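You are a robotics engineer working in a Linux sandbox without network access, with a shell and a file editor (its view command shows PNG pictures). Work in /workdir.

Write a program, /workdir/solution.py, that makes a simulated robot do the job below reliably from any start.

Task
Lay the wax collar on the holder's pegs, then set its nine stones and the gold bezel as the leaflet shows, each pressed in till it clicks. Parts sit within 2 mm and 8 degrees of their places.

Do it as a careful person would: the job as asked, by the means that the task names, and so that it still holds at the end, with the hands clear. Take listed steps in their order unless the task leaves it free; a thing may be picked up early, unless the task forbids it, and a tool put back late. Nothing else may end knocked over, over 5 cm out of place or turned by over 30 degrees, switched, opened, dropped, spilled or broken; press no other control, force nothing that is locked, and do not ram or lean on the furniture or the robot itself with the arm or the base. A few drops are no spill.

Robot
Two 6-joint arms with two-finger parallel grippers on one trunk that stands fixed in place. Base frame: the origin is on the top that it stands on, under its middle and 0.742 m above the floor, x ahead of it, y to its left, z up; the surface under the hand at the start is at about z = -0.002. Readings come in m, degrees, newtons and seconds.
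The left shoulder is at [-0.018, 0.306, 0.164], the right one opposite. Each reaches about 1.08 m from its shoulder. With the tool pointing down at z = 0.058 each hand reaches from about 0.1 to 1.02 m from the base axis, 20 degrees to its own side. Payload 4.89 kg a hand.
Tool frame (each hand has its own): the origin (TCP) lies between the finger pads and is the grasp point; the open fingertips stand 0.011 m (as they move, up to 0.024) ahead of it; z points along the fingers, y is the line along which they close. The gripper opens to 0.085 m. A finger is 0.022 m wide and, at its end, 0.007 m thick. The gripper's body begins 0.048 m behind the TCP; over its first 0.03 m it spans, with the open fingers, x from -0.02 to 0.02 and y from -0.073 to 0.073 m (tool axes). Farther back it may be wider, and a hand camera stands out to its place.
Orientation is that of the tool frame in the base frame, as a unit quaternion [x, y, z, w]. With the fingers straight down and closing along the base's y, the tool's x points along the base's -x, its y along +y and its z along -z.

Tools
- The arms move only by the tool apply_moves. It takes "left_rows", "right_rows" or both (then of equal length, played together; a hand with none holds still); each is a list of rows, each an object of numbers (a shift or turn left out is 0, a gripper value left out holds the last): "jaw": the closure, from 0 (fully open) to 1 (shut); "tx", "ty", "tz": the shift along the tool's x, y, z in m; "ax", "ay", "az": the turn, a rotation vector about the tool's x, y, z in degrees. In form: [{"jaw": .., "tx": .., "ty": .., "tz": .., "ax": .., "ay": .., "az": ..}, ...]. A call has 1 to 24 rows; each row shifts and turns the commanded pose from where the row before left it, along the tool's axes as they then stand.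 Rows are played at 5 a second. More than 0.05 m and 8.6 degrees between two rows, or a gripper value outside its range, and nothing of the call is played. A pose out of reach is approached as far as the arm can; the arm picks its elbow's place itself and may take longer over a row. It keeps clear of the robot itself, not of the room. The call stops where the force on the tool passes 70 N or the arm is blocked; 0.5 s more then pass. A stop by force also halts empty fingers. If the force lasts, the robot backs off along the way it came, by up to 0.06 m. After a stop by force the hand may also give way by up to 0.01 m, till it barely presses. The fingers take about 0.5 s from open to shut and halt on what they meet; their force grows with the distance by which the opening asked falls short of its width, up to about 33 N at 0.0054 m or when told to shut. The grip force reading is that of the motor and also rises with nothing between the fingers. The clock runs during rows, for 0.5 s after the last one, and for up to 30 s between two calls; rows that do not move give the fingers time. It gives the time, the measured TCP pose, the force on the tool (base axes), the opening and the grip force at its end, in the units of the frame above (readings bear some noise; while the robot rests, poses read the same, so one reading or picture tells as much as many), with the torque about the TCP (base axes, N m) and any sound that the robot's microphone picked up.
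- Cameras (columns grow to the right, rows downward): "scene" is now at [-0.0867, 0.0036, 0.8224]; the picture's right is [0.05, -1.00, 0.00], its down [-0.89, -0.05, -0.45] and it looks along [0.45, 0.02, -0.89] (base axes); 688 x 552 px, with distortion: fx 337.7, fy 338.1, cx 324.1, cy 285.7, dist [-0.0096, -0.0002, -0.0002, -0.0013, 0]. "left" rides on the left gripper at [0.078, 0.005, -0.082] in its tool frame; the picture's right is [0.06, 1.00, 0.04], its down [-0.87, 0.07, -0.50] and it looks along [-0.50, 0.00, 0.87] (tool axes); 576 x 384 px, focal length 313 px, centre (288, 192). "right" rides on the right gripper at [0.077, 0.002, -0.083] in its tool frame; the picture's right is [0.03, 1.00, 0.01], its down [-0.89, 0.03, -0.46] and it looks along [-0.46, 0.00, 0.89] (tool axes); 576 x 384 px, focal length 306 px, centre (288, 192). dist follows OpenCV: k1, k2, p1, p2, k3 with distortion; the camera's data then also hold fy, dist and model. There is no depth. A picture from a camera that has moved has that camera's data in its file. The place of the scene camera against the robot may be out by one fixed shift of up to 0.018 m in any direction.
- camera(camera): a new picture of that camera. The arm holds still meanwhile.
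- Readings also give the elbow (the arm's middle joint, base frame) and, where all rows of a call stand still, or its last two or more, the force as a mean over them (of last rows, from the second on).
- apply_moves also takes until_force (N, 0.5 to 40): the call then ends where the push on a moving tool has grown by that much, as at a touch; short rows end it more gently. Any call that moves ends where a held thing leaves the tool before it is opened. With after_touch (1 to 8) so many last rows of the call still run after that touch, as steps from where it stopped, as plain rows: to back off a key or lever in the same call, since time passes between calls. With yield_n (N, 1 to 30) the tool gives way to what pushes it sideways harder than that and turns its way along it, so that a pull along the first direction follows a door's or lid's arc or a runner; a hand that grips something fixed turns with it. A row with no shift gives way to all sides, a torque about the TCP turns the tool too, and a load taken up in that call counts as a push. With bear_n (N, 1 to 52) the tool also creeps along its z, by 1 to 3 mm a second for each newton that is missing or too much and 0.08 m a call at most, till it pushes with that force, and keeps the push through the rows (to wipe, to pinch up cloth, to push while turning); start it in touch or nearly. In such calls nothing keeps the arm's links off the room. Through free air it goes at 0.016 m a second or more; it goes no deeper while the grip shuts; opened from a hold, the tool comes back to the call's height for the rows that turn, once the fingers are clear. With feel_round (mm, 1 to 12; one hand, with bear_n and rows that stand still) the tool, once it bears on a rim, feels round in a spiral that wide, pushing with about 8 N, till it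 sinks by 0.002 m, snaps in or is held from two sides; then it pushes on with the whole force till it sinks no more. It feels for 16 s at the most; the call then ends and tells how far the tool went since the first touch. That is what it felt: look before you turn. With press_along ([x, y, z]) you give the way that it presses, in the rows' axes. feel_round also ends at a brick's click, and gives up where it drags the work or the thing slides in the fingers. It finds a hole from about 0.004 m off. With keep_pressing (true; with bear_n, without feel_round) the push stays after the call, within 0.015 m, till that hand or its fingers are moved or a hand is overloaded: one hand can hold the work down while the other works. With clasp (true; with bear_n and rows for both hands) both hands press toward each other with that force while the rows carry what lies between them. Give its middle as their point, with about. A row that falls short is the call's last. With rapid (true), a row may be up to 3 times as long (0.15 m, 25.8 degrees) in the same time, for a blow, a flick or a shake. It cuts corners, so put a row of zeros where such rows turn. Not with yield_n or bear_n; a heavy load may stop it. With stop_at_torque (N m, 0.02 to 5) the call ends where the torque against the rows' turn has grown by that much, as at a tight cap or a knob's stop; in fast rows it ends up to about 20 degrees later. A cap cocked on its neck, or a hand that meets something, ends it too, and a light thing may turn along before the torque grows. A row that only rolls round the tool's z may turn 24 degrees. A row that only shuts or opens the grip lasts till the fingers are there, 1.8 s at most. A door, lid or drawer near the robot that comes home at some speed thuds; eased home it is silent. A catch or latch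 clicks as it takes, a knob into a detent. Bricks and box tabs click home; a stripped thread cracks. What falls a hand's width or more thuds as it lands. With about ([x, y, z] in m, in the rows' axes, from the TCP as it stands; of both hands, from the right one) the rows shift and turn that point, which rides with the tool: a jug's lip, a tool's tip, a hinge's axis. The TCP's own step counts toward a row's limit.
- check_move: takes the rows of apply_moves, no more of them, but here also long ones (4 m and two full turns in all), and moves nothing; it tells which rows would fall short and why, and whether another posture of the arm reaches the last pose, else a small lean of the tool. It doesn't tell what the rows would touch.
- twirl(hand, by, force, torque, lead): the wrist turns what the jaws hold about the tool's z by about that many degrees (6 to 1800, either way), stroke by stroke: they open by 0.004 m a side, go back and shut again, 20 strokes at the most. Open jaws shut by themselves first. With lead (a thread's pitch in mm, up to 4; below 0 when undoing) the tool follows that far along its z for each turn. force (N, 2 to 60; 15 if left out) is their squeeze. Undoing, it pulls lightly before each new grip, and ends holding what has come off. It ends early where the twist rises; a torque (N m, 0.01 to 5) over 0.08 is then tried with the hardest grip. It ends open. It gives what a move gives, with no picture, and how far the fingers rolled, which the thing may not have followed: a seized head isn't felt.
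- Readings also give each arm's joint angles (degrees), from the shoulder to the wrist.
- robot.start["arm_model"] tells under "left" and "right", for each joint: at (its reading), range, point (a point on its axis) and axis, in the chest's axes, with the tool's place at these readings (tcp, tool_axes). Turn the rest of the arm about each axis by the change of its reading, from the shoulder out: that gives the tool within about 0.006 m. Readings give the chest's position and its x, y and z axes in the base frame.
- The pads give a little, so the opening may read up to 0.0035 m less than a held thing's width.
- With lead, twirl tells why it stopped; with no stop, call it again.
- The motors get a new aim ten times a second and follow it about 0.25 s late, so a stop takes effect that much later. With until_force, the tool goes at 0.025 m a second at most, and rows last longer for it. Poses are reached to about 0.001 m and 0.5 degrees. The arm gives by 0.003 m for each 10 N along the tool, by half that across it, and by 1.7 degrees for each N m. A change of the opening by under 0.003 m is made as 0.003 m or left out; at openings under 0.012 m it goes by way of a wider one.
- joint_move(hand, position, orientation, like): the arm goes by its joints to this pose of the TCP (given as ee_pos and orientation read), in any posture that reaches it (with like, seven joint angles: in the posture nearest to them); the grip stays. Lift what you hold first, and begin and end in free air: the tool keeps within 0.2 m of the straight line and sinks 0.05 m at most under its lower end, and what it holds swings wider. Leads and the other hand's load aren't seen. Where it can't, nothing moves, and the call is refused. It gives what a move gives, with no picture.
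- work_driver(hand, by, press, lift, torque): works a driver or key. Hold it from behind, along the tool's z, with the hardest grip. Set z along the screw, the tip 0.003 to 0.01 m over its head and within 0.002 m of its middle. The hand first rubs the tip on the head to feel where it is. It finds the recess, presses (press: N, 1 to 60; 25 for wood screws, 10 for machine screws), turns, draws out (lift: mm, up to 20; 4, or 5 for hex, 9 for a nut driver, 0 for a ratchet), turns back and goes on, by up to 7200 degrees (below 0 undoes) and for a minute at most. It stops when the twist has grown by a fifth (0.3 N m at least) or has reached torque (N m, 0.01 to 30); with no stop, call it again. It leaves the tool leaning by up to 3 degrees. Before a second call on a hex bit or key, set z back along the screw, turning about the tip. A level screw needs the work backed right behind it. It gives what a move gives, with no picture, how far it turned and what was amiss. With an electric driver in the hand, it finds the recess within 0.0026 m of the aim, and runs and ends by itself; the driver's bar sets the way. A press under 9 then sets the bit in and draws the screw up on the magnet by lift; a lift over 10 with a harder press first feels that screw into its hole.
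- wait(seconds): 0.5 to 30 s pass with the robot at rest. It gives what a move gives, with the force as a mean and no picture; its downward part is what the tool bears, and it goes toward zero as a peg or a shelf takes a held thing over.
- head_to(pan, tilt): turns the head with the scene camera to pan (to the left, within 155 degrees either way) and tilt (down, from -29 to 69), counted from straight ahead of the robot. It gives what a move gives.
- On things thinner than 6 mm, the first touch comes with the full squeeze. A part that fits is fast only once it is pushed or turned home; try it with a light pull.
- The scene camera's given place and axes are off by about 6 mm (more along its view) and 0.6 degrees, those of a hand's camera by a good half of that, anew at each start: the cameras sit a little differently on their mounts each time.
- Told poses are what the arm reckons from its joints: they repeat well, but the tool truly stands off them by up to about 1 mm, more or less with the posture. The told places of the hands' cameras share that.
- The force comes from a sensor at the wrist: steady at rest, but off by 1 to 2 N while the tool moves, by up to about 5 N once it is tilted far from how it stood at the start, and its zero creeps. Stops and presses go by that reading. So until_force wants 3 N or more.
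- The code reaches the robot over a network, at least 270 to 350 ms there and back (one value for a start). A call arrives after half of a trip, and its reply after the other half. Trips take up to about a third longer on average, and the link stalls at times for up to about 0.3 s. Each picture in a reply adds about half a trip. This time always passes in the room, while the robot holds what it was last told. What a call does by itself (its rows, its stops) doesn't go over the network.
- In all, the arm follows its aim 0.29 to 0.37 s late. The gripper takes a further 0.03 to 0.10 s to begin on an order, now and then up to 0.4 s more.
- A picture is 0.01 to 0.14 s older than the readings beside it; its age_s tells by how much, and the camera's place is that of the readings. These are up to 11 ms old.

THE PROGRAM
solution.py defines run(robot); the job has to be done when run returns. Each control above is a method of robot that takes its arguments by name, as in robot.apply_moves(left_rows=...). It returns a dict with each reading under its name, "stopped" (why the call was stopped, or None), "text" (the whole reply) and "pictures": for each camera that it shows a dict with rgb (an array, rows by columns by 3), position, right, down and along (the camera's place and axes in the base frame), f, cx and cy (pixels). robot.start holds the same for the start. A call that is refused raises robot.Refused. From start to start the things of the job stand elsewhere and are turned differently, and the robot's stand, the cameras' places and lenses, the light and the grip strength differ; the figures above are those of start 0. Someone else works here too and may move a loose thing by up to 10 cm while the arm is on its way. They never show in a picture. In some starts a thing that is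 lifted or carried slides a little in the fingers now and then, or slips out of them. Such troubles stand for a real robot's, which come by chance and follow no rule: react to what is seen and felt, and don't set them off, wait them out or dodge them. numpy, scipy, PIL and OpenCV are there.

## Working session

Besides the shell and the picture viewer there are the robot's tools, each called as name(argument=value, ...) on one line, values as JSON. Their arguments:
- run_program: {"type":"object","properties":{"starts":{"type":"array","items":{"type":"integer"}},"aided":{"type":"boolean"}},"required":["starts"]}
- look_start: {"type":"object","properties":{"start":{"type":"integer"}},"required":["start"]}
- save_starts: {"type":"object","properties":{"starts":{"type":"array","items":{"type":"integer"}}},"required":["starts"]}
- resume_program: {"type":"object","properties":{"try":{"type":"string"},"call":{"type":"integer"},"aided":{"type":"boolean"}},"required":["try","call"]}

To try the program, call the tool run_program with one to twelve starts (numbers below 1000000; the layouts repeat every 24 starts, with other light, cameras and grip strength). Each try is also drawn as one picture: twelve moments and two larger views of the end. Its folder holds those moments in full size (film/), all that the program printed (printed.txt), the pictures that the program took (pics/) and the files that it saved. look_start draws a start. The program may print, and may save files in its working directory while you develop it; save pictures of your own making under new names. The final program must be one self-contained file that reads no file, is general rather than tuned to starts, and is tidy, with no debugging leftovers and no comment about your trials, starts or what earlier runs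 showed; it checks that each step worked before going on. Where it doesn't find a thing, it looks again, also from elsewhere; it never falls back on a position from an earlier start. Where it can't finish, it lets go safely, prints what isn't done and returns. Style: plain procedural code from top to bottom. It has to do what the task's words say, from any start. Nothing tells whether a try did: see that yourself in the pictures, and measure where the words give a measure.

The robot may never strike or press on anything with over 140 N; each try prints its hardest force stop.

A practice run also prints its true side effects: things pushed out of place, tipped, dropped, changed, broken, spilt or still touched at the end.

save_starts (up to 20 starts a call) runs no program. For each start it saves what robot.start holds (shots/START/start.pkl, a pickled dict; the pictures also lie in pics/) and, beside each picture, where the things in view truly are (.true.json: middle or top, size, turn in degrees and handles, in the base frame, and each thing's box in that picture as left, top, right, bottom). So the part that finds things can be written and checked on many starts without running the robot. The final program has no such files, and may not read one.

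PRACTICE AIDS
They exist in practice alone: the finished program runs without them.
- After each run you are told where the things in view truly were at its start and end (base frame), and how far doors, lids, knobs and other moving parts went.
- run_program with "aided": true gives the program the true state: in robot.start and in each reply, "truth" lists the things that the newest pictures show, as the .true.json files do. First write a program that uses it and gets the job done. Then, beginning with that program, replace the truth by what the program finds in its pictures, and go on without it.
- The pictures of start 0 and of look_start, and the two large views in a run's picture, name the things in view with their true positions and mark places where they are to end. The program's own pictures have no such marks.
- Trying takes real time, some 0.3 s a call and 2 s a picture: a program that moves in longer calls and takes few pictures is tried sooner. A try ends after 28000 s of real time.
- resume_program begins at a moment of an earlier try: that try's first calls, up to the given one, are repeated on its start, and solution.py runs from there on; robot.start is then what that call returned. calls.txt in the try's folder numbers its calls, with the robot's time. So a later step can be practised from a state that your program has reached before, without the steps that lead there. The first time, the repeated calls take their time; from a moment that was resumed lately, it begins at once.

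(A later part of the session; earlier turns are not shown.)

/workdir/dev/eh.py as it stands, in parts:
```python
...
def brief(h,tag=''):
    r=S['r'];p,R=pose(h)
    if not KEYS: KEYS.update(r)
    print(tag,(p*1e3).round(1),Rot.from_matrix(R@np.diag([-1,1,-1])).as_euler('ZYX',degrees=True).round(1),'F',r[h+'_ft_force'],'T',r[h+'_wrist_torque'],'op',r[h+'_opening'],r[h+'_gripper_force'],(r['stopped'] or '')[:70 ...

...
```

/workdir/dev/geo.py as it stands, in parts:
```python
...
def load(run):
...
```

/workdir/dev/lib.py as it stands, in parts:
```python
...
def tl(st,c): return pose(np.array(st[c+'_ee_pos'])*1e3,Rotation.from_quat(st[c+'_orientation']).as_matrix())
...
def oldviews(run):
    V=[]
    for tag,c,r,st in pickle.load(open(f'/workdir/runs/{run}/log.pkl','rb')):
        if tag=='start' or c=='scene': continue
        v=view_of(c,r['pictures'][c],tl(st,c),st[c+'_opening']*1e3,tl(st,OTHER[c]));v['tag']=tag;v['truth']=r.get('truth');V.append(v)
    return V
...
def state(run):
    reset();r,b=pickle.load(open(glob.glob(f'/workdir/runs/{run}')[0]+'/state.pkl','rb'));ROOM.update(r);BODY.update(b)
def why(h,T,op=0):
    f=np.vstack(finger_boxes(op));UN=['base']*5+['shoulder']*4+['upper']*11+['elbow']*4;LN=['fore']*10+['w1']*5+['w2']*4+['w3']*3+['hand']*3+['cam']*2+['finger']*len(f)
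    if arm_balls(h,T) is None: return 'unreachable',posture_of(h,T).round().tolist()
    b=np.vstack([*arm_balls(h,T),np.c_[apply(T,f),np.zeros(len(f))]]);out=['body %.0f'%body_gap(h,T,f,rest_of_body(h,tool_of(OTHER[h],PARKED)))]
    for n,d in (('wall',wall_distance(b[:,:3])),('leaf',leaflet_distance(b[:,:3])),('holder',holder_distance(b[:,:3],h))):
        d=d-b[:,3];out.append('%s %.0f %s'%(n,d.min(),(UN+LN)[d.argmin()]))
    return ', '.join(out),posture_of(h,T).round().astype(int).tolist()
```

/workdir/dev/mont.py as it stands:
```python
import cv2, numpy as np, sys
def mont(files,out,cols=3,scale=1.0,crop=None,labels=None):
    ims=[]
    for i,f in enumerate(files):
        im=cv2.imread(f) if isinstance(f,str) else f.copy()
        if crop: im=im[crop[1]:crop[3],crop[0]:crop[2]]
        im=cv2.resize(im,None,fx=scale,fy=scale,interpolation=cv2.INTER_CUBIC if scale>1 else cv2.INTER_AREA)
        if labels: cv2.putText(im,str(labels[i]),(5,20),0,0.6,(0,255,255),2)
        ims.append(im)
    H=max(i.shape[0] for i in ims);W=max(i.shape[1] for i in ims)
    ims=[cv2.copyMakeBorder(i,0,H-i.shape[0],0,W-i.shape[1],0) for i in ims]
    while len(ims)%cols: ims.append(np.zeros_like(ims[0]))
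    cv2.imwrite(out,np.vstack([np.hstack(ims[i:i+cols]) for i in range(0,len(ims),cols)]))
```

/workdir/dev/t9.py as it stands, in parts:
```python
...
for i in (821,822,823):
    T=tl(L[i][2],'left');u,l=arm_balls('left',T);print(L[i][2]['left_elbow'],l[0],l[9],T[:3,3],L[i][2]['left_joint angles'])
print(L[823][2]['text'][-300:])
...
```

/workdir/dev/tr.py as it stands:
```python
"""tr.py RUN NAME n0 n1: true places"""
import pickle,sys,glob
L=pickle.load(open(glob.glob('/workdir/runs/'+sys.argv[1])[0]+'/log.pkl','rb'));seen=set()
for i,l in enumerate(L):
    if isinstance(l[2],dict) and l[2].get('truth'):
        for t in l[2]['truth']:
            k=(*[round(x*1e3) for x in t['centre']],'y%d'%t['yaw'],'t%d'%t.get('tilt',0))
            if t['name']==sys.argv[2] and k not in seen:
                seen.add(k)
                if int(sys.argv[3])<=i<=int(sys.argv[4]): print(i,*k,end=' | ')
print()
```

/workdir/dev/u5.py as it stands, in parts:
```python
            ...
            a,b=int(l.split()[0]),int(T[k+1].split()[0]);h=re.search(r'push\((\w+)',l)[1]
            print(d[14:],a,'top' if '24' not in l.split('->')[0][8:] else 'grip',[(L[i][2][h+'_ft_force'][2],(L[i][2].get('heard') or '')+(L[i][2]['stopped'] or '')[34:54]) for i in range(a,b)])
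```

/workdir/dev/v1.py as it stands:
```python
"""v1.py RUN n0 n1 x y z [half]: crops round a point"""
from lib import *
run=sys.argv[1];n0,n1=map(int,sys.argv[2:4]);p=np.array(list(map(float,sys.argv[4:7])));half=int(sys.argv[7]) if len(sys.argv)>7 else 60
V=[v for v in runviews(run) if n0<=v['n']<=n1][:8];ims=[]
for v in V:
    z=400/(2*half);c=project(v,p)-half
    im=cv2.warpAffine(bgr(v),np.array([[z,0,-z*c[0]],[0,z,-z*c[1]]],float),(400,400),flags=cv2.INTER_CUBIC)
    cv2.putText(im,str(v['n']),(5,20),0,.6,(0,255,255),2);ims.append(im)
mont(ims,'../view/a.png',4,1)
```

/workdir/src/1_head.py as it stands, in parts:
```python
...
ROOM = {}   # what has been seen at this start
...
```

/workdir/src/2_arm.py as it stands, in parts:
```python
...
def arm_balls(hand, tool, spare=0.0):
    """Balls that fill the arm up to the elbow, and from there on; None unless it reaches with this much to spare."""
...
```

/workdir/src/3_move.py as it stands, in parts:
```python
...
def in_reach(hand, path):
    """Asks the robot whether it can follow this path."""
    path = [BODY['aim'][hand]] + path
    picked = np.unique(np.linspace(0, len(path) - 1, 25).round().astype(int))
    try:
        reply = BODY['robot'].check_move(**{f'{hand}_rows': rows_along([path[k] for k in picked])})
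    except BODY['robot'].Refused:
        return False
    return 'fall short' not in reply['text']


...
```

```bash
cd /workdir/dev; cat > u9.py <<'E'
from lib import *
LN=['fore']*10+['w1']*5+['w2']*4+['w3']*3+['hand']*3+['cam']*2
for run,ns,h in (('044_start138',(218,219,222,223,226),'right'),('044_start135',(770,771,773),'left'),('044_start139',(389,391),'left')):
    state(run);L=pickle.load(open(f'/workdir/runs/{run}/log.pkl','rb'))
    for n in ns:
        r=L[n][2];T=tl(r,h);print(run,n,T[:3,3],why(h,T,20),r[h+'_joint angles'],r[h+'_ft_force'],r[h+'_wrist_torque'])
        B=arm_balls(h,T)
        if B: lo=B[1];z=lo[:,2]-lo[:,3]-ROOM['table'];print('   ',{k:(round(min(z[i] for i in range(len(z)) if LN[i]==k))) for k in dict.fromkeys(LN)},lo[[10,14,18],:3].round().tolist())
        if n in(219,226,773,391): print('   ',r['text'][r['text'].index('chest axes'):].split('\n',1)[1][:400])
    print([L[k][2]['text'][:300] for k in range(ns[-1],ns[-1]+4) if L[k][0]=='check_move'][:1])
E
python u9.py
```

```text
044_start138 218 [377.4 191.4  88.3] ('body 19, wall 225 w2, leaf 61 finger, holder 64 finger', [67, 687, 88, 66, -49, -19]) [66.6, 71.4, 0.0, 26.5, 32.4, 138.8, -18.8] [-0.6, -1.3, 1.4] [0.12, 0.08, 0.26]
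    {'fore': 209, 'w1': 207, 'w2': 116, 'w3': 97, 'hand': 72, 'cam': 139} [[381.0, 304.0, 245.0], [252.0, 359.0, 245.0], [269.0, 397.0, 154.0]]
044_start138 219 [379.  195.3  35.2] ('body 20, wall 226 w2, leaf 43 finger, holder 29 finger', [66, 692, 35, 60, -48, -23]) [66.4, 71.6, 0.0, 32.6, 43.7, 138.0, -22.4] [-0.9, -2.3, 4.4] [0.36, 0.19, 0.3]
    {'fore': 166, 'w1': 164, 'w2': 77, 'w3': 53, 'hand': 24, 'cam': 90} [[379.0, 295.0, 202.0], [251.0, 351.0, 202.0], [270.0, 396.0, 115.0]]
    head pan, tilt: [0.7, 65.7]
stops so far: 1, the hardest at 131 N
stopped in row 5 (right hand): the force on the tool passed its limit at 131 N (the readings are from after the stop); the commanded pose is now the measured one
044_start138 222 [139.  191.   85.4] ('body 16, wall 234 w2, leaf 126 w1, holder 66 finger', [67, 593, 85, 74, 8, 3]) [66.8, 72.6, 0.0, 23.8, 22.4, 81.9, 2.7] [-0.3, 0.3, 0.9] [0.04, -0.06, 0.14]
    {'fore': 211, 'w1': 209, 'w2': 113, 'w3': 94, 'hand': 70, 'cam': 136} [[379.0, 309.0, 248.0], [250.0, 364.0, 248.0], [261.0, 389.0, 152.0]]
044_start138 223 [140.4 190.3  25.7] ('body 13, wall 235 w2, leaf 105 w1, holder 25 finger', [67, 592, 26, 74, 8, 3]) [66.7, 75.3, 0.0, 26.9, 28.5, 82.1, 2.7] [-1.3, 1.3, 12.6] [1.1, -0.42, 0.35]
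    {'fore': 153, 'w1': 151, 'w2': 55, 'w3': 35, 'hand': 10, 'cam': 77} [[379.0, 307.0, 189.0], [251.0, 363.0, 189.0], [262.0, 388.0, 93.0]]
044_start138 226 [151.1 208.   47.7] ('unreachable', [67.0, 612.0, 48.0, 74.0, 8.0, 3.0]) [66.6, 84.6, 0.0, 4.4, 15.1, 82.3, 2.8] [-0.1, 0.5, 0.8] [0.0, -0.03, 0.11]
    head pan, tilt: [0.7, 65.7]
stops so far: 1, the hardest at 131 NTraceback (most recent call last):
  File "/workdir/dev/u9.py", line 10, in <module>
    print([L[k][2]['text'][:300] for k in range(ns[-1],ns[-1]+4) if L[k][0]=='check_move'][:1])
                                                                    ~^^^
IndexError: list index out of range
```

View /workdir/runs/044_start138/film.png

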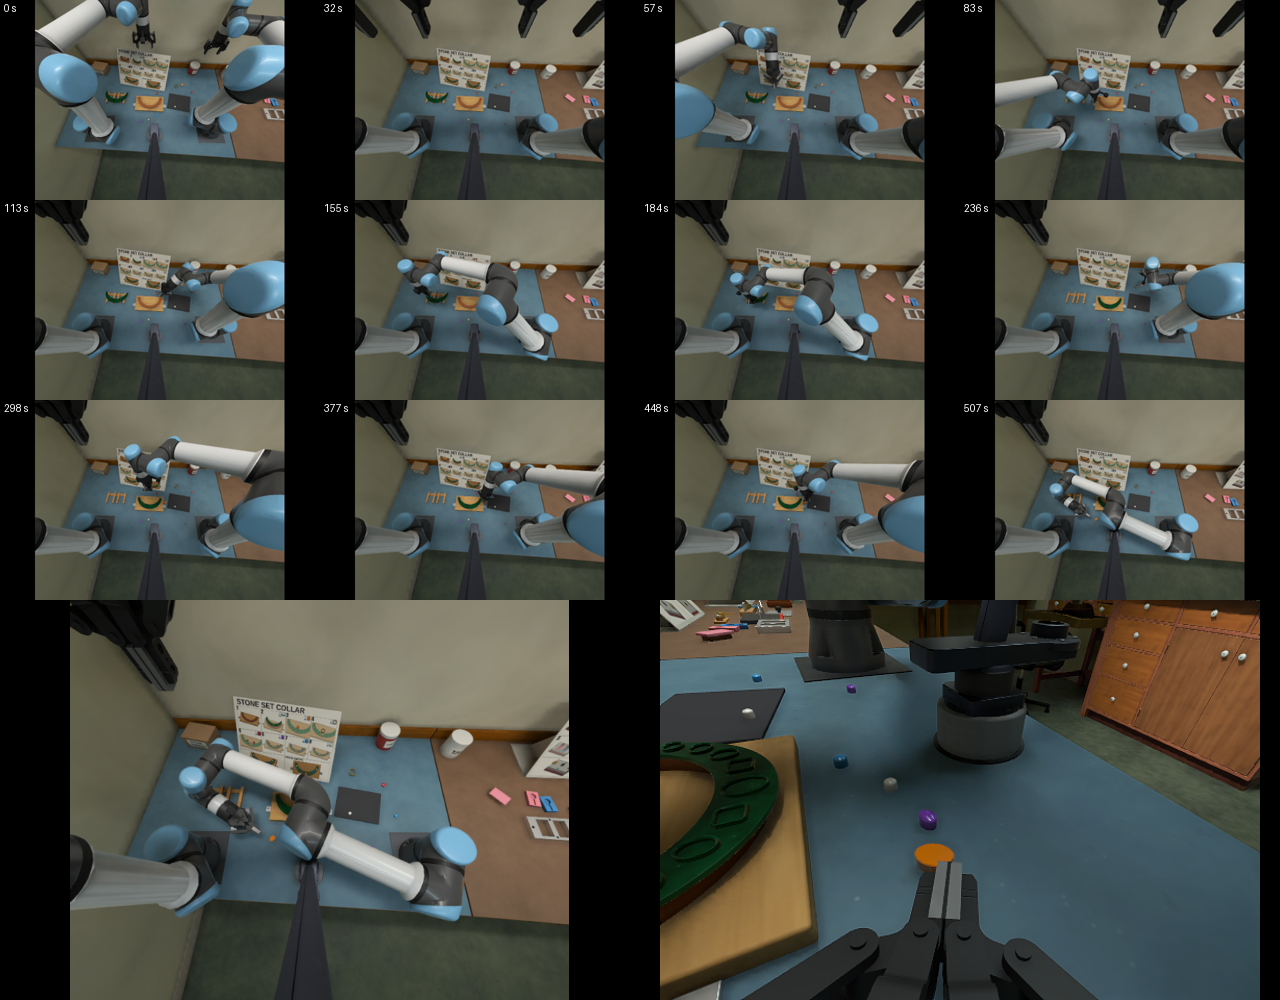

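```bash
cd /workdir/dev; sed -i "s/('044_start138',(218,219,222,223,226),'right'),//" u9.py; python u9.py | cut -c1-330; python dig.py 044_start131 044_start133 044_start135 044_start140 044_start132| cut -c1-700
```

```text
044_start135 770 [177.  -84.1  32.4] ('body 15, wall 50 base, leaf 225 finger, holder 57 finger', [85, 512, 32, 56, -60, -30]) [85.4, 43.5, 0.0, 94.4, 81.7, 150.4, -30.1] [0.3, 2.9, -3.2] [0.16, -0.43, -0.43]
    {'fore': 144, 'w1': 142, 'w2': 59, 'w3': 39, 'hand': 15, 'cam': 81} [[110.0, -134.0, 182.0], [-29.0, -145.0, 182.0], [-25.0, -200.0, 99.0]]
044_start135 771 [177.  -84.4  26.9] ('body 14, wall 50 base, leaf 223 finger, holder 56 finger', [85, 512, 27, 56, -60, -31]) [85.4, 43.9, 0.0, 94.5, 82.7, 150.3, -30.6] [0.1, 1.7, -4.3] [0.26, -0.53, -0.34]
    {'fore': 139, 'w1': 137, 'w2': 54, 'w3': 35, 'hand': 10, 'cam': 76} [[110.0, -132.0, 177.0], [-29.0, -144.0, 177.0], [-25.0, -200.0, 95.0]]
044_start135 773 [163.7 -92.6  44. ] ('body -1, wall 50 base, leaf 242 finger, holder 71 finger', [87, 518, 44, 57, -59, -29]) [86.7, 43.2, 0.0, 92.0, 78.2, 149.2, -29.1] [0.2, 2.7, -3.6] [0.2, -0.48, -0.41]
    {'fore': 157, 'w1': 155, 'w2': 71, 'w3': 52, 'hand': 27, 'cam': 93} [[99.0, -146.0, 196.0], [-41.0, -154.0, 196.0], [-38.0, -209.0, 112.0]]
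    head pan, tilt: [-6.2, 64.6]
['left hand would fall short: row 1, 2, 4, 5, 6, 7, 8, 9, 10, 17, 18, 19, 20, 21, 22, 23, 24 (row 1: the arm would meet the other arm; short by 0.023 m and 0.0 degrees; another posture of the arm reaches the last pose)']
044_start139 389 [144.5 -64.7  16.6] ('body 2, wall 121 base, leaf 242 finger, holder 29 finger', [77, 491, 17, 56, -27, -17]) [77.2, 45.7, 0.0, 82.1, 72.0, 116.7, -16.9] [-0.3, 0.0, -1.3] [0.17, -0.12, -0.04]
    {'fore': 189, 'w1': 187, 'w2': 104, 'w3': 69, 'hand': 26, 'cam': 88} [[202.0, -177.0, 221.0], [65.0, -208.0, 221.0], [78.0, -263.0, 138.0]]
044_start139 391 [141.3 -72.6  26.5] ('body -5, wall 121 base, leaf 249 finger, holder 39 finger', [78, 499, 26, 56, -26, -17]) [77.6, 45.7, 0.0, 80.1, 70.0, 116.4, -16.6] [-0.7, 1.9, -2.1] [0.09, -0.12, -0.19]
    {'fore': 199, 'w1': 197, 'w2': 114, 'w3': 79, 'hand': 36, 'cam': 98} [[199.0, -186.0, 231.0], [63.0, -216.0, 231.0], [75.0, -271.0, 148.0]]
== /workdir/runs/044_start131
237 small oval -37.4 [L f.97 .96 take<-0.1 -0.0 27.6> .90 h-4.0 seat-FAIL X DROP258 [L f.89 take<-3.1 -0.0 27.7> .78 h-2.9 PUTDOWN h0.6 [L f.96 .96 take<0.2 -0.0 27.7> .87 h-3.4 seat .91 h2.0 p
308 round 53.70 [L f.87/T46 .86 take<-9.3 0.0 20.5>t44 .69 h2.5 PUTDOWN h3.4 [L f.88/T41 take<-9.0 0.0 17.5>t42 .81 h-3.0 PUTDOWN h2.1 [L f.76 .76 take<-8.5 0.0 19.7>t17 .92 h0.6 PUTDOWN h8.4 [L f.72 .71 take<-8.1 -0.0 19.8>t17 .75 h0.2 PUTDOWN h8.9 [L f.90 .91 take<-0.6 0.0 27.6> .81 h-2.9 seat .85 h2.2 p
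434 round -53.70 [L f.90 .88 take<0.2 -0.0 27.8> .80 h-3.1 seat-FAIL X DROP453 [- [L f.77 .77 take<2.6 -0.0 19.7> .74 h-4.7 PUTDOWN X !STOP476 !STOP479 X !STOP480 !STOP482 X !STOP483 XXXX !STOP495 !STOP497 X !STOP498 !STOP500 X !STOP501 !STOP503 XXXXXXX !STOP533 !STOP535 X !STOP536 !STOP538 X !STOP539 !STOP541 X !STOP542 X !STOP542 X !STOP544 !STOP546 X !STOP547 X !STOP549 X !STOP549 !STOP551 XXX !STOP560 !STOP562 X !STOP563 X !STOP563 X !STOP563 XXXX !STOP571 !STOP573 h14.7 [- [- f.50/T45 f.33/T40 [- SWEEP [- [R f.85/T26 .83 take<-9.4 0.0 19.6>t39 .86 h1.8 PUTDOWN h-1.2 [R f.90/T84 take<-10.8 -0.0 20.5>t84 .87 h-3.3 PUTDOWN h-1.8 [R f.97 take<0.5 -0.0 27.7> .85 h-3.9 seat .81 h1.8 p
747 small round -68. [L X f.92 take<1.4 0.0 27.3>t12 .97 h-0.9 PUTDOWN h0.4 [L f.95 take<0.0 0.0 28.0> .91 h-3.5 seat .96 h3.6 FEEL *SNAP
== /workdir/runs/044_start133
75 lay_coll < locr .82 .82 taker .86 h-2.2 light !STOP94 carryr .21 h0.5 locr .84 .84 taker .91 h-1.9 light carryr .96 h0.4 locr .85 .85
215 square -20.20 [R f.93 .94 take<0.1 -0.0 27.5> .95 h-3.5 seat-FAIL X DROP234 [- [R f.95 take<0.3 -0.0 27.6> .95 h-3.9 seat .86 h1.6 p
266 small oval 37.45 [R f.94 .94 take<0.1 0.0 27.6> .74 h-3.4 seat-FAIL X DROP285 [- [R f.96 .96 take<0.8 0.0 27.6> .57 h-3.9 seat .79 h1.5 p
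318 small oval -37.4 [R f.86/T87 take<-11.1 0.0 20.7>t87 .56 h-3.2 PUTDOWN h0.2 [R f.97 take<-0.1 0.0 27.3> .84 h-3.9 seat .81 h3.5 FEEL p *POP top X h1.1 p top h-0.1 p top h-0.5 p !LOST388 top h-0.1 p top h-0.3 p top h-0.1 p
443 round -53.70 [R f.97 .97 take<0.0 0.0 27.5> .86 h-3.3 seat-FAIL X DROP462 [R f.81 take<0.2 -0.0 27.3> .69 h-4.2 seat .77 h3.4 FEEL *SNAP
515 small round -68. [R f.94 take<0.6 -0.0 27.9> .82 h-3.9 seat-FAIL X DROP534 [- f.00 [- f.00 [- f.38/T82 [- f.00 [- f.00 [- [- [- f.32/T89 SWEEP [- f.00 [- f.00 [- f.51/T61 f.00 [- [- [- f.00 [- [- f.23/T70 SWEEP [- f.00 [- [- f.00 [- f.00 [- f.36 [- [- f.00 [- f.00 SWEEP [- f.00 [- [- f.00 [R f.95 .95 take<-6.8 -0.0 28.0> .81 h-3.8 PUTDOWN h-0.7 [R f.79 take<0.1 0.0 27.7> .83 h-3.9 seat .65 h2.7 FEEL *SNAP
== /workdir/runs/044_start135
111 large oval 0.00 [R f.94 .93 take<-0.2 -0.0 27.3> .83 h-3.3 seat SLID1.0 .98 h1.8 p
136 gold bezel 0.00 [R f.81 take<-0.0 -0.0 26.6> .77 h-4.2 seat .83 h1.7 p top h1.0 p !LOST172
224 small oval 37.45 [R f.88/T43 take<-9.0 0.0 17.2>t43 .89 h-2.6 PUTDOWN h2.5 [- [R f.92 .90 take<0.4 -0.0 27.6> .92 h-4.2 seat .97 h2.0 p
279 small oval -37.4 SWEEP [- [- SWEEP [- [- SWEEP
390 round 53.70 [L f.97 .95 take<0.0 0.0 27.5> .91 h-4.4 seat-FAIL X DROP407 [L f.88/T63 take<-10.3 -0.0 21.0>t63 .54 h1.4 PUTDOWN h9.5 [- [R f.90 take<-0.8 -0.0 27.9> .86 h-3.2 seat SLID1.3 .78 h1.9 p
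469 round -53.70 [- [- [- X SWEEP [- [- [- [- [- [- [- SWEEP [- [- [- [- [L f.82/T84 take<-11.1 -0.0 20.3>t84 .73 h-4.1 PUTDOWN h8.3 [- SWEEP [- [- [- [- [- [- f.45/T84 f.40/T89 f.40/T89 [- [- SWEEP [L f.86 .87 take<0.3 -0.0 27.7> .73 h-3.8 seat-FAIL X DROP738
739 lay_coll < locl .83 .83 [- [L f.89 take<-7.9 -0.0 19.7>t16 .92 h-1.8 PUTDOWN h7.1 [- XXXXXXXXXXXXX SWEEP XXXXXXXXXXXXXXXXXXXXXXXXXXXXXXXXXXXXXXXXXXXXXXXXXXXXXXXXXXXXXXXXXXXXXXXX
== /workdir/runs/044_start140
137 gold bezel 0.00 [R f.75 take<0.5 -0.0 26.2> .95 h-5.3 seat-FAIL X DROP156 [- [R f.78 take<3.7 0.0 19.2>t35 .91 h-1.1 PUTDOWN X h8.0 [R f.79 take<-0.1 0.0 27.1> .93 h-4.4 seat .84 h0.6 *SNAP
242 square -20.20 [R f.93 take<-0.1 0.0 27.6> .87 h-4.0 seat-FAIL X DROP261 [R f.96/T9 take<-2.3 0.7 25.4>t9 .68 h-2.0 PUTDOWN h-0.8 [R f.98 .98 take<-0.0 0.0 27.5> .92 h-3.4 seat .63 h1.6 p
364 round 53.70 [L f.93 .91 take<0.1 0.0 27.8> .84 h-4.6 seat .69 h3.0 FEEL p top h0.9 p
451 small round -68. [L f.91 take<-0.4 0.0 27.7> .81 h-3.3 seat-FAIL X !LOST470 [- [- [- f.00 [- [- f.00 [- [- f.00 [- SWEEP [- [- f.00 [- f.30 [- [- f.42/T64 f.00 [L f.71/T85 take<-11.2 -0.0 20.1>t85 .93 h-2.1 PUTDOWN h-1.5 [L f.88 .89 take<-0.2 0.0 27.9> .92 h-3.6 seat .89 h1.3 p
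== /workdir/runs/044_start132
186 square -20.20 [R f.96 take<0.3 0.0 27.5> .96 h-3.9 seat-FAIL X DROP205 [R f.85 take<0.4 0.0 27.4> .74 h-4.5 seat .71 h2.4 *SNAP FEEL
229 small oval 37.45 [R f.98 .97 take<-3.5 -0.0 28.1> .95 h-3.8 seat-FAIL X DROP248 [- [R f.98 take-FAIL .14 [- [R f.70 take<-8.3 -0.0 19.7>t17 .93 h0.7 PUTDOWN h8.0 [R f.94/T44 take<-9.2 -0.0 16.9>t44 .84 h-2.4 PUTDOWN h-0.6 [R f.89/T89 f.90/T89 f.90/T89 take<-9.7 -0.0 19.2>t70 .84 h-0.8 PUTDOWN h-1.1 [R f.98 .97 take<0.1 -0.0 27.2> .90 h-3.5 seat .88 h0.9 *SNAP
409 round 53.70 [L f.89 take<1.0 -0.0 27.6>t11 .71 h-1.9 PUTDOWN h0.1 [L f.95 take<-0.3 -0.0 27.6> .69 h-3.4 seat-FAIL X DROP451
482 round -53.70 [L f.96 take<0.2 0.0 27.6> .96 h-2.9 seat-FAIL X !LOST499 [- [L f.86 .86 take<-0.6 -0.0 27.5> .72 h-4.2 seat .84 h3.3 FEEL *SNAPTraceback (most recent call last):
  File "/workdir/dev/u9.py", line 9, in <module>
    if n in(219,226,773,391): print('   ',r['text'][r['text'].index('chest axes'):].split('\n',1)[1][:400])
                                          ~~~~~~~~~~~~~~~~~~~~~~~~~~~~~~~~~~~~~~~~~~~~~~~~~~~~~~~^^^
IndexError: list index out of range
```

```bash
cd /workdir/dev; python tr.py 044_start135 "small oval stone" 0 1000; python tr.py 044_start135 "round stone" 0 740; awk '($1>=224 && $1<=720) || $1<90' ../runs/044_start135/trace.txt | grep "check_sighting\|spot_parts((20) \(small oval\|round\)\|set_part\|sweep" | cut -c1-150 | head -50
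```

```text
0 464 -300 11 y-100 t0 | 8 334 -244 6 y-75 t138 | 239 334 -245 6 y-75 t138 | 240 334 -245 31 y-75 t138 | 242 347 77 73 y9 t88 | 243 342 93 73 y50 t86 | 244 342 93 19 y50 t86 | 245 342 94 9 y49 t86 | 246 345 103 5 y-108 t180 | 268 464 -300 11 y-99 t0 | 269 464 -300 36 y-99 t0 | 271 315 -141 56 y-84 t0 | 273 315 -141 44 y-84 t0 | 274 315 -141 39 y-84 t0 | 275 315 -141 38 y-84 t0 | 428 345 103 5 y-108 t178 | 588 345 103 5 y-108 t176 | 589 345 103 5 y-109 t180 | 590 343 102 5 y-109 t178 | 591 343 103 5 y-109 t180 | 596 343 104 6 y-110 t166 | 
0 339 -536 5 y36 t0 | 8 403 -366 11 y113 t0 | 404 403 -366 36 y113 t0 | 406 375 -268 8 y87 t59 | 422 374 -268 8 y88 t59 | 423 374 -268 34 y88 t59 | 425 320 62 68 y93 t80 | 426 341 101 68 y15 t90 | 427 341 101 20 y13 t90 | 428 341 101 17 y13 t90 | 429 342 101 17 y46 t90 | 458 339 -536 31 y36 t0 | 459 339 -536 30 y36 t0 | 460 362 -205 67 y127 t0 | 461 335 -158 56 y139 t0 | 463 334 -157 45 y139 t0 | 464 334 -157 39 y139 t0 | 465 334 -157 38 y139 t0 | 588 346 102 17 y-167 t90 | 589 345 101 17 y-166 t90 | 590 342 100 17 y-171 t89 | 591 342 100 43 y-171 t89 | 593 343 115 71 y49 t53 | 594 340 95 75 y34 t28 | 595 340 95 21 y34 t28 | 596 340 95 17 y34 t28 | 652 334 96 5 y29 t0 | 
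   3 sweep(0) -> (8)
  75 spot_parts((20) small oval stone [..]) -> ((0.91 [334.0, -244.0, 7.81]) (0.88 [468.0, -302.0, 7.81]))
  75 spot_parts((20) round stone [..]) -> (12)
 224 set_part(small oval stone 37.45) -> True
 224  check_sighting(small oval stone [334.0, -244.0, 7.81]) -> (right <334.9 -247.3 9.2 y104.8 t43.2> view)
 248  check_sighting(small oval stone [342.0, 96.0, 5.31]) -> None
 255  check_sighting(small oval stone [468.0, -302.0, 7.81]) -> (right <463.8 -300.2 6.3 y-101.3 t0.0> view)
 279 set_part(small oval stone -37.45) -> True
 279  sweep(1) -> (8)
 307  check_sighting(small oval stone [314.0, -166.0, 22.58]) -> None
 313  check_sighting(small oval stone [349.0, 103.0, 7.81]) -> None
 320  sweep(2) -> (8)
 349  check_sighting(small oval stone [346.0, 102.0, 7.81]) -> None
 356  check_sighting(small oval stone [312.0, -168.0, 22.58]) -> None
 362  sweep(3) -> (8)
 390 set_part(round stone 53.70) -> True
 390  check_sighting(round stone [404.0, -366.0, 7.81]) -> (left <403.0 -365.6 5.6 y-180.0 t0.0> view)
 408  check_sighting(round stone [366.2, -241.7, 7.81]) -> (left <374.9 -265.1 8.4 y-82.6 t63.9> view)
 431  check_sighting(round stone [342.0, 96.0, 5.31]) -> None
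 439  check_sighting(round stone [340.0, -538.0, 7.81]) -> (right <339.3 -536.4 -0.3 y-0.0 t0.0> view)
 469 set_part(round stone -53.70)
 469  check_sighting(round stone [-40.0, 340.0, 7.81]) -> None
 479  check_sighting(round stone [-149.0, 399.0, 7.81]) -> None
 479  check_sighting(round stone [-224.0, 367.0, 7.81]) -> None
 479  sweep(1) -> (8)
 507  check_sighting(round stone [344.0, 110.0, 7.81]) -> None
 513  check_sighting(round stone [338.0, -178.0, 22.58]) -> None
 520  check_sighting(round stone [6.0, 538.0, 7.81]) -> None
 520  check_sighting(round stone [636.0, 580.0, 7.81]) -> None
 520  check_sighting(round stone [58.0, 516.0, 7.81]) -> None
 520  check_sighting(round stone [-48.0, 459.0, 7.81]) -> None
 520  check_sighting(round stone [250.0, -12.0, 7.81]) -> None
 529  sweep(2) -> (8)
 557  check_sighting(round stone [336.0, -178.0, 22.58]) -> None
 564  check_sighting(round stone [366.0, -204.0, 7.81]) -> None
 571  check_sighting(round stone [34.0, 536.0, 7.81]) -> None
 571  check_sighting(round stone [334.0, 11.0, 37.39]) -> None
 577  check_sighting(round stone [342.0, 105.0, 7.81]) -> (left <343.6 96.3 16.7 y103.7 t84.8> view)
 599  check_sighting(round stone [342.0, 96.0, 5.31]) -> None
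 606  sweep(1) -> (8)
 634  check_sighting(round stone [56.0, 514.0, 7.81]) -> None
 634  check_sighting(round stone [402.0, -118.0, 7.81]) -> None
 640  check_sighting(round stone [250.0, -10.0, 7.81]) -> None
 647  check_sighting(round stone [149.0, 8.0, 7.81]) -> None
 653  check_sighting(round stone [-30.0, -132.0, 7.81]) -> None
 660  check_sighting(round stone [-43.0, -45.0, 7.81]) -> None
 678  check_sighting(round stone [140.0, -104.0, 7.81]) -> None
 684  check_sighting(round stone [262.0, -150.0, 7.81]) -> None
 690  sweep(2) -> (8)
 719  check_sighting(round stone [336.0, 94.0, 7.81]) -> (left <334.0 96.3 -0.1 y-180.0 t0.0> view)
```

View /workdir/runs/044_start135/film.png

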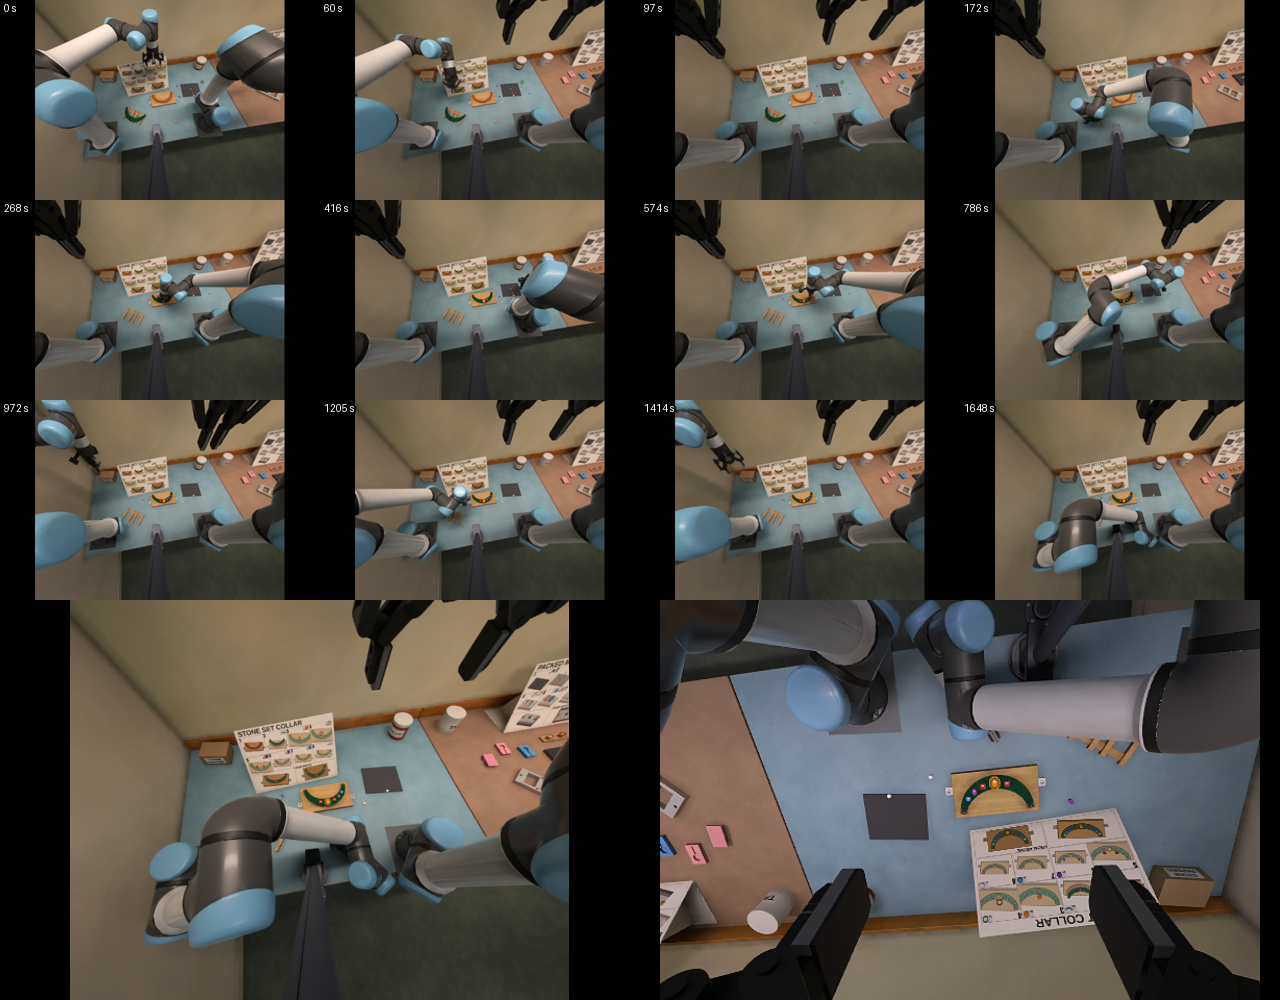

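```bash
cd /workdir/dev; python v1.py 044_start135 248 255 345 103 6 30; awk '($1>=82 && $1<=100)' ../runs/044_start133/trace.txt | cut -c1-230; awk '($1>=353 && $1<=376)' ../runs/044_start133/trace.txt | cut -c1-230; python tr.py 044_start133 "wax collar model" 0 420; python tr.py 044_start133 "small oval stone" 350 420
```

```text
  82  travel(right <181.4 289.4 55.2 y-83.9 t0.5>) -> True | <181.2 289.3 54.4 y-83.7 t0.5> F[0.7, 0.4, 0.4] op47.3 g0.2  
  86  take_collar(right <272.9 299.3 10.4 y-83.9 t0.5> <0.0 92.2 19.0 y-0.0 t0.0> 40.01) -> True
  86   glide(right <181.4 289.4 38.2 y-83.9 t0.5> 8.00) -> True | <181.6 289.5 37.9 y-83.7 t0.5> F[1.3, 0.3, -0.4] op47.3 g0.0  
  88   fit_outline((view) collar_outline <272.9 299.3 10.4 y-83.9 t0.5>) -> {pose:<272.6 299.7 10.4 y-84.1 t0.4> scale:1.05 match:0.86}
  88   lower_until_touch(right <181.4 289.4 30.2 y-83.9 t0.5> 2) -> -2.18
  88    glide(right <181.4 289.4 28.2 y-83.9 t0.5> 1.50 until_force=3) -> True | <181.6 289.7 28.0 y-83.7 t0.5> F[1.6, 0.9, 0.6] op47.3 g0.1  
  89   glide(right <181.4 289.5 29.1 y-83.8 t0.5>) -> True | <181.5 289.8 28.9 y-83.7 t0.5> F[1.1, 0.7, -0.2] op47.3 g0.0  
  90   grip_lightly(right 40.01) -> True
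  90    open_to(right 40.01) -> None | <181.5 289.8 28.8 y-84.0 t0.4> F[0.5, 0.4, 0.0] op40.3 g0.0  
  91    open_to(right 44.01) -> None | <181.6 289.8 28.7 y-84.0 t0.4> F[0.4, 0.2, -0.1] op44.5 g0.0  
  92    open_to(right 39.76) -> None | <181.5 289.8 28.7 y-84.0 t0.4> F[0.5, 0.3, 0.0] op40.0 g1.2  
  93    open_to(right 44.01) -> None | <181.6 289.8 28.7 y-84.0 t0.4> F[0.3, 0.3, 0.0] op44.0 g0.1  
  94    open_to(right 39.51) -> None | <181.5 290.1 29.2 y-84.0 t0.5> F[0.3, -0.1, 0.1] op41.2 g2.7  d): the force on the tool passed its limit at 70
  95  carry_collar(right <-0.3 92.0 18.0 y-0.1 t0.3>) -> <362.1 13.9 25.5 y-89.0 t0.0>
  95   glide(right <181.5 289.6 45.1 y-83.8 t0.5> 3.00) -> True | <181.7 290.3 46.0 y-84.0 t0.4> F[0.7, 0.1, -1.5] op41.2 g2.9  
  96   travel(right <270.2 12.7 63.9 y-88.9 t0.3> stride=20.00) -> True | <269.1 12.1 63.9 y-89.1 t0.6> F[0.4, 0.2, -0.4] op41.2 g2.8  
  99   fit_outline((view) collar_outline <361.1 13.0 45.9 y-89.0 t0.4>) -> {pose:<361.4 14.4 47.4 y-88.2 t1.0> scale:1.05 match:0.21}
  99   glide(right <270.2 12.7 57.9 y-88.9 t0.3> 5.00) -> True | <269.9 12.7 57.8 y-89.1 t0.6> F[0.7, -0.3, -0.4] op41.2 g2.1  
 100   lower_until_touch(right <270.2 12.7 43.9 y-88.9 t0.3> 0.50) -> 0.50
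 100    glide(right <270.2 12.7 43.4 y-88.9 t0.3> 1.50 until_force=3) -> True | <270.3 12.9 44.4 y-89.1 t0.7> F[1.1, -0.6, 0.9] op43.7 g0.0  
 354   fit_outline((view) outline <435.3 -100.7 -7.1 y69.0 t0.0>) -> {pose:<435.4 -100.7 -7.1 y67.8 t0.0> scale:1.05 match:0.84}
 354   glide(right <435.4 -100.7 29.4 y-112.2 t0.0> 8.00) -> True | <435.2 -100.6 28.8 y-112.2 t0.1> F[0.2, 0.4, 0.4] op24.1 g0.0  
 355   lower_until_touch(right <435.4 -100.7 20.4 y-112.2 t0.0> 10) -> -3.86
 355    glide(right <435.4 -100.7 10.4 y-112.2 t0.0> 1.50 until_force=3) -> False | <435.3 -100.6 16.5 y-112.2 t0.1> F[0.3, 0.1, 0.8] op24.1 g0.1  nd): the force on the tool changed by as much as
 356   height_error(right small oval stone <435.4 -100.7 -7.1 y67.8 t0.0>) -> 0.14
 356   glide(right <435.4 -100.7 20.5 y-112.2 t0.0> 5.00) -> True | <435.4 -100.5 20.3 y-112.2 t0.1> F[-0.3, -0.7, 0.0] op24.1 g0.0  
 357   open_to(right 0) -> None | <435.4 -100.5 20.3 y-112.2 t0.1> F[-0.1, -0.8, 0.2] op17.1 g23.0  
 358   glide(right <435.4 -100.6 45.4 y-112.2 t0.0> 8.00) -> True | <435.2 -100.7 45.7 y-112.2 t0.1> F[0.2, 0.8, -0.7] op17.1 g23.5  
 359  put_in_seat(right small oval stone -37.45 <-0.1 0.0 27.3 y180.0 t0.1>) -> True
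 359   travel(right <287.8 69.1 71.1 y-88.9 t0.1>) -> True | <287.5 68.4 71.0 y-88.9 t0.3> F[-0.3, -0.3, 0.0] op17.1 g23.7  
 361   grip_as_seen(right small oval stone <-0.1 0.0 27.3 y180.0 t0.1>) -> <-0.1 0.0 27.3 y180.0 t0.1>
 362    fit_outline((view) outline <287.6 68.3 43.7 y91.1 t0.4>) -> {pose:<287.1 69.3 43.7 y91.1 t0.4> scale:1.05 match:0.81}
 362   glide(right <287.8 69.1 60.1 y-88.9 t0.1> 8.00) -> True | <288.0 69.6 59.6 y-88.9 t0.3> F[0.0, -0.3, 0.4] op17.1 g23.4  
 363   lower_until_touch(right <287.8 69.1 53.1 y-88.9 t0.1> 3) -> 3.46
 363    glide(right <287.8 69.1 50.1 y-88.9 t0.1> 1.50 until_force=3) -> False | <287.9 69.9 56.6 y-88.9 t0.4> F[0.0, -0.3, 1.1] op17.1 g23.7  d): the force on the tool changed by as much as 
 364   feel_for_seat(right 3) -> None | <286.6 66.9 54.3 y-88.5 t1.3> F[0.7, -0.2, 0.9] op17.1 g24.1  d): it sank and bears again, or is held from two
 365   push(right (24 34)) -> None | <286.6 66.4 53.3 y-88.5 t1.6> F[-0.4, 0.0, 10.2] op17.1 g23.5 pop 
 367  open_to(right 22.10) -> None | <286.6 66.4 53.6 y-88.5 t1.6> F[0.4, -0.3, -0.2] op22.4 g0.1  
 368  glide(right <285.7 66.3 81.8 y-88.5 t1.3> 8.00) -> True | <285.4 65.8 79.8 y-88.5 t1.6> F[0.1, 0.1, -0.1] op22.4 g0.0  
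 369  press_home(right small oval stone -37.45) -> True
 369   open_to(right 0) -> None | <285.4 65.8 79.7 y-88.5 t1.6> F[0.1, 0.1, 0.0] op0.0 g17.7  
 370   travel(right <287.8 69.0 69.7 y-126.3 t0.0>) -> False | <285.4 65.8 79.7 y-88.5 t1.6> F[0.1, 0.1, 0.0] op0.0 g17.7  
 370   travel(right <287.8 69.0 69.7 y53.7 t0.0>) -> True | <287.3 69.2 69.9 y53.6 t0.2> F[-0.1, -0.3, 0.4] op0.0 g17.9  
 372   lower_until_touch(right <287.8 69.0 60.7 y53.7 t0.0> 3) -> 1.13
 372    glide(right <287.8 69.0 57.7 y53.7 t0.0> 1.50 until_force=3) -> False | <287.5 69.4 61.8 y53.6 t0.2> F[1.0, -0.1, 1.7] op0.0 g17.3  d): the force on the tool changed by as much as 
 373   push(right (28 38)) -> None | <287.2 69.1 60.3 y53.6 t0.2> F[1.0, -0.4, 3.4] op0.0 g13.7  
 375   glide(right <287.8 69.0 85.7 y53.7 t0.0> 8.00) -> True | <288.6 69.7 85.3 y53.6 t0.2> F[0.2, -0.1, 0.2] op0.0 g17.8  
 376 press_home(right large oval stone 0.00) -> True
 376  open_to(right 0) -> None | <288.5 69.7 85.3 y53.6 t0.2> F[0.1, -0.2, 0.1] op0.0 g17.5  
0 214 294 10 y-84 t0 | 94 213 292 15 y-92 t4 | 95 213 292 31 y-92 t4 | 97 301 11 50 y-97 t5 | 98 300 11 50 y-97 t5 | 99 302 11 43 y-97 t5 | 100 301 12 29 y-96 t5 | 122 301 12 45 y-96 t5 | 124 303 12 45 y-89 t0 | 126 303 13 39 y-89 t1 | 127 303 14 25 y-89 t0 | 160 303 13 25 y-89 t0 | 313 303 13 25 y-88 t0 | 392 304 13 25 y-89 t0 | 
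358 436 -100 23 y69 t0 | 360 288 69 48 y92 t0 | 362 288 70 37 y92 t0 | 363 288 70 34 y92 t0 | 364 287 68 33 y91 t3 | 364 290 -44 31 y92 t0 | 365 287 68 32 y91 t2 | 367 287 68 33 y91 t0 | 372 287 68 32 y91 t0 | 373 287 68 31 y91 t0 | 392 288 68 31 y91 t0 | 392 291 -43 31 y92 t0 | 
```

View /workdir/view/a.png

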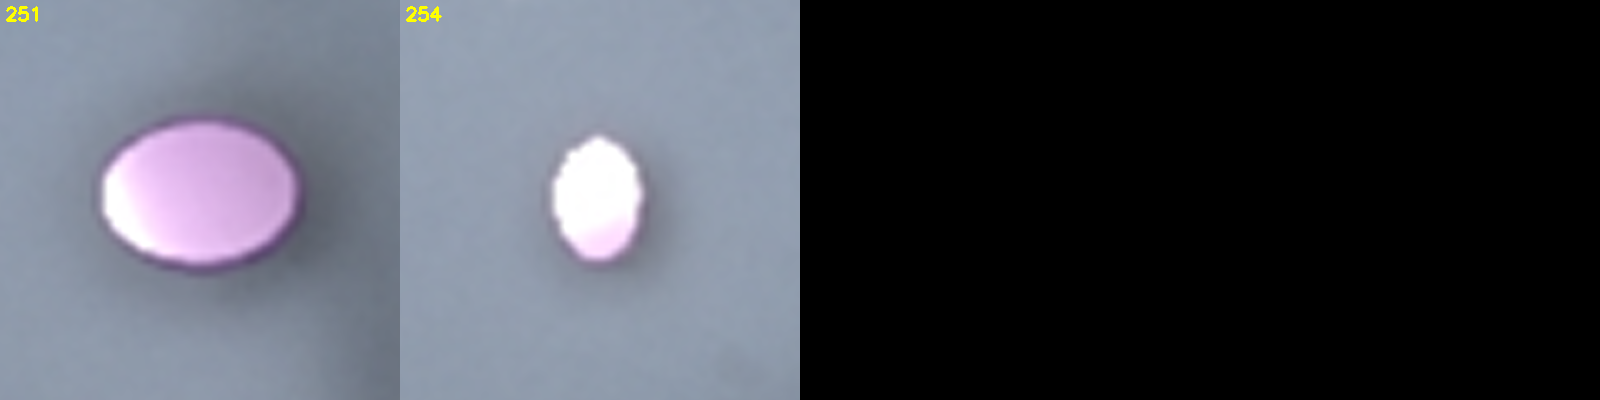

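```bash
cd /workdir/dev; python - <<'E'
import pickle,glob
for d in sorted(glob.glob('/workdir/runs/0[34]*')):
    try: L=pickle.load(open(d+'/log.pkl','rb'))
    except Exception: continue
    H=[(i,l[2].get('heard')) for i,l in enumerate(L) if isinstance(l[2],dict) and l[2].get('heard')]
    P=[i for i,h in H if h!='snap']
    if P: print(d[14:],[(i,h) for i,h in H if min(abs(i-p) for p in P)<12][:14])
E
python tr.py 044_start133 "small round stone" 530 900; awk '$1>=534 && $1<=860' ../runs/044_start133/trace.txt | grep "check_sighting\|sweep" | cut -c1-100 | sed 's/check_sighting(small round stone//; s/ -> None//' | tr -s ' \n' ' '; echo; python tr.py 044_start140 "small round stone" 466 900; awk '$1>=470 && $1<=660' ../runs/044_start140/trace.txt | grep "check_sighting\|sweep" | cut -c1-100 | sed 's/check_sighting(small round stone//; s/ -> None//' | tr -s ' \n' ' '
```

```text
032_start22 [(3, 'thud')]
034_start13 [(1147, 'pop')]
034_start16 [(197, 'pop')]
034_start19 [(1178, 'pop, thud'), (1806, 'pop'), (3187, 'pop')]
034_start5 [(155, 'thud')]
042_start113 [(323, 'snap'), (324, 'pop'), (325, 'snap')]
044_start133 [(365, 'snap'), (366, 'pop'), (373, 'snap')]
531 217 -107 23 y-148 t0 | 533 463 11 -2 y20 t0 | 862 463 11 -2 y21 t0 | 863 463 11 23 y21 t0 | 864 463 11 23 y20 t0 | 865 438 -48 61 y20 t0 | 866 438 -48 10 y20 t0 | 867 439 -47 -2 y20 t0 | 885 439 -48 -2 y20 t0 | 886 438 -48 23 y20 t0 | 888 328 100 50 y43 t0 | 890 328 100 39 y43 t0 | 891 327 100 34 y43 t0 | 891 330 -72 31 y-91 t0 | 892 326 99 31 y43 t0 | 892 330 -73 31 y-91 t0 | 
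 535 [296.8, 26.5, 15.8]) 544 [291.8, -25.5, 30.88]) 553 [259.8, 38.5, 30.88]) 563 [257.8, -0.5, 30.88]) 572 [262.8, -27.5, 30.88]) 581 [263.8, 54.5, 30.88]) 587 [355.8, -115.5, 0.7]) 594 [341.8, -79.5, 30.88]) 603 sweep(1) -> (8) 631 [328.0, -54.0, 15.8]) 640 [260.0, -18.0, 30.88]) 650 [268.0, 64.0, 30.88]) 662 [306.0, -72.0, 30.88]) 668 [252.0, 134.0, 0.7]) 674 [261.0, 34.0, 30.88]) 684 [326.0, -114.0, 0.7]) 690 [295.0, -24.0, 30.88]) 699 sweep(2) -> (8) 727 [332.0, -56.0, 15.8]) 737 [808.0, 80.0, 0.7]) 737 [236.0, 40.0, 0.7]) 749 [272.0, -40.0, 30.88]) 759 [257.0, 31.0, 30.88]) 768 [330.0, -114.0, 0.7]) 774 [318.0, 102.0, 30.88]) 784 [351.0, -83.0, 30.88]) 794 sweep(3) -> (8) 823 [332.0, -56.0, 15.8]) 832 [326.0, -88.0, 15.8]) 838 [272.0, -40.0, 30.88]) 848 [461.0, 10.0, 0.7]) -> (right <462.5 10.7 -7.3 y-180.0 t0.0> 
468 169 -248 -4 y102 t0 | 469 169 -248 20 y102 t0 | 471 187 -291 -4 y22 t90 | 620 186 -291 -4 y22 t90 | 621 186 -291 22 y22 t90 | 623 255 42 61 y174 t64 | 624 392 193 66 y-131 t30 | 626 391 193 11 y-131 t30 | 627 391 194 -2 y-131 t30 | 628 392 196 -4 y-130 t0 | 646 392 196 21 y-130 t0 | 648 315 115 48 y-166 t0 | 650 315 116 36 y-166 t0 | 651 315 116 31 y-166 t0 | 652 315 116 29 y-165 t0 | 654 315 116 29 y-166 t0 | 
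 472 [194.6, -220.8, -1.62]) 478 [334.6, -44.8, 13.67]) 485 [303.6, -36.8, 28.92]) 494 [337.6, 127.2, 28.92]) 500 [312.6, 142.2, 13.67]) 510 [287.6, 141.2, 13.67]) 517 [274.6, 100.2, 28.92]) 526 [297.6, -31.8, 28.92]) 532 sweep(1) -> (8) 560 [322.0, -40.0, 13.67]) 566 [298.0, -58.0, 28.92]) 575 [255.0, -14.0, 28.92]) 585 [228.0, -44.0, -1.62]) 591 [346.0, -66.0, 28.92]) 603 [186.0, -292.0, -1.62]) -> (left <188.6 -295.8 -3.8 y111.9 t8 630 [390.0, 192.0, -4.12]) -> (left <392.1 196.0 -9.9 y-180.0 t0. 
```

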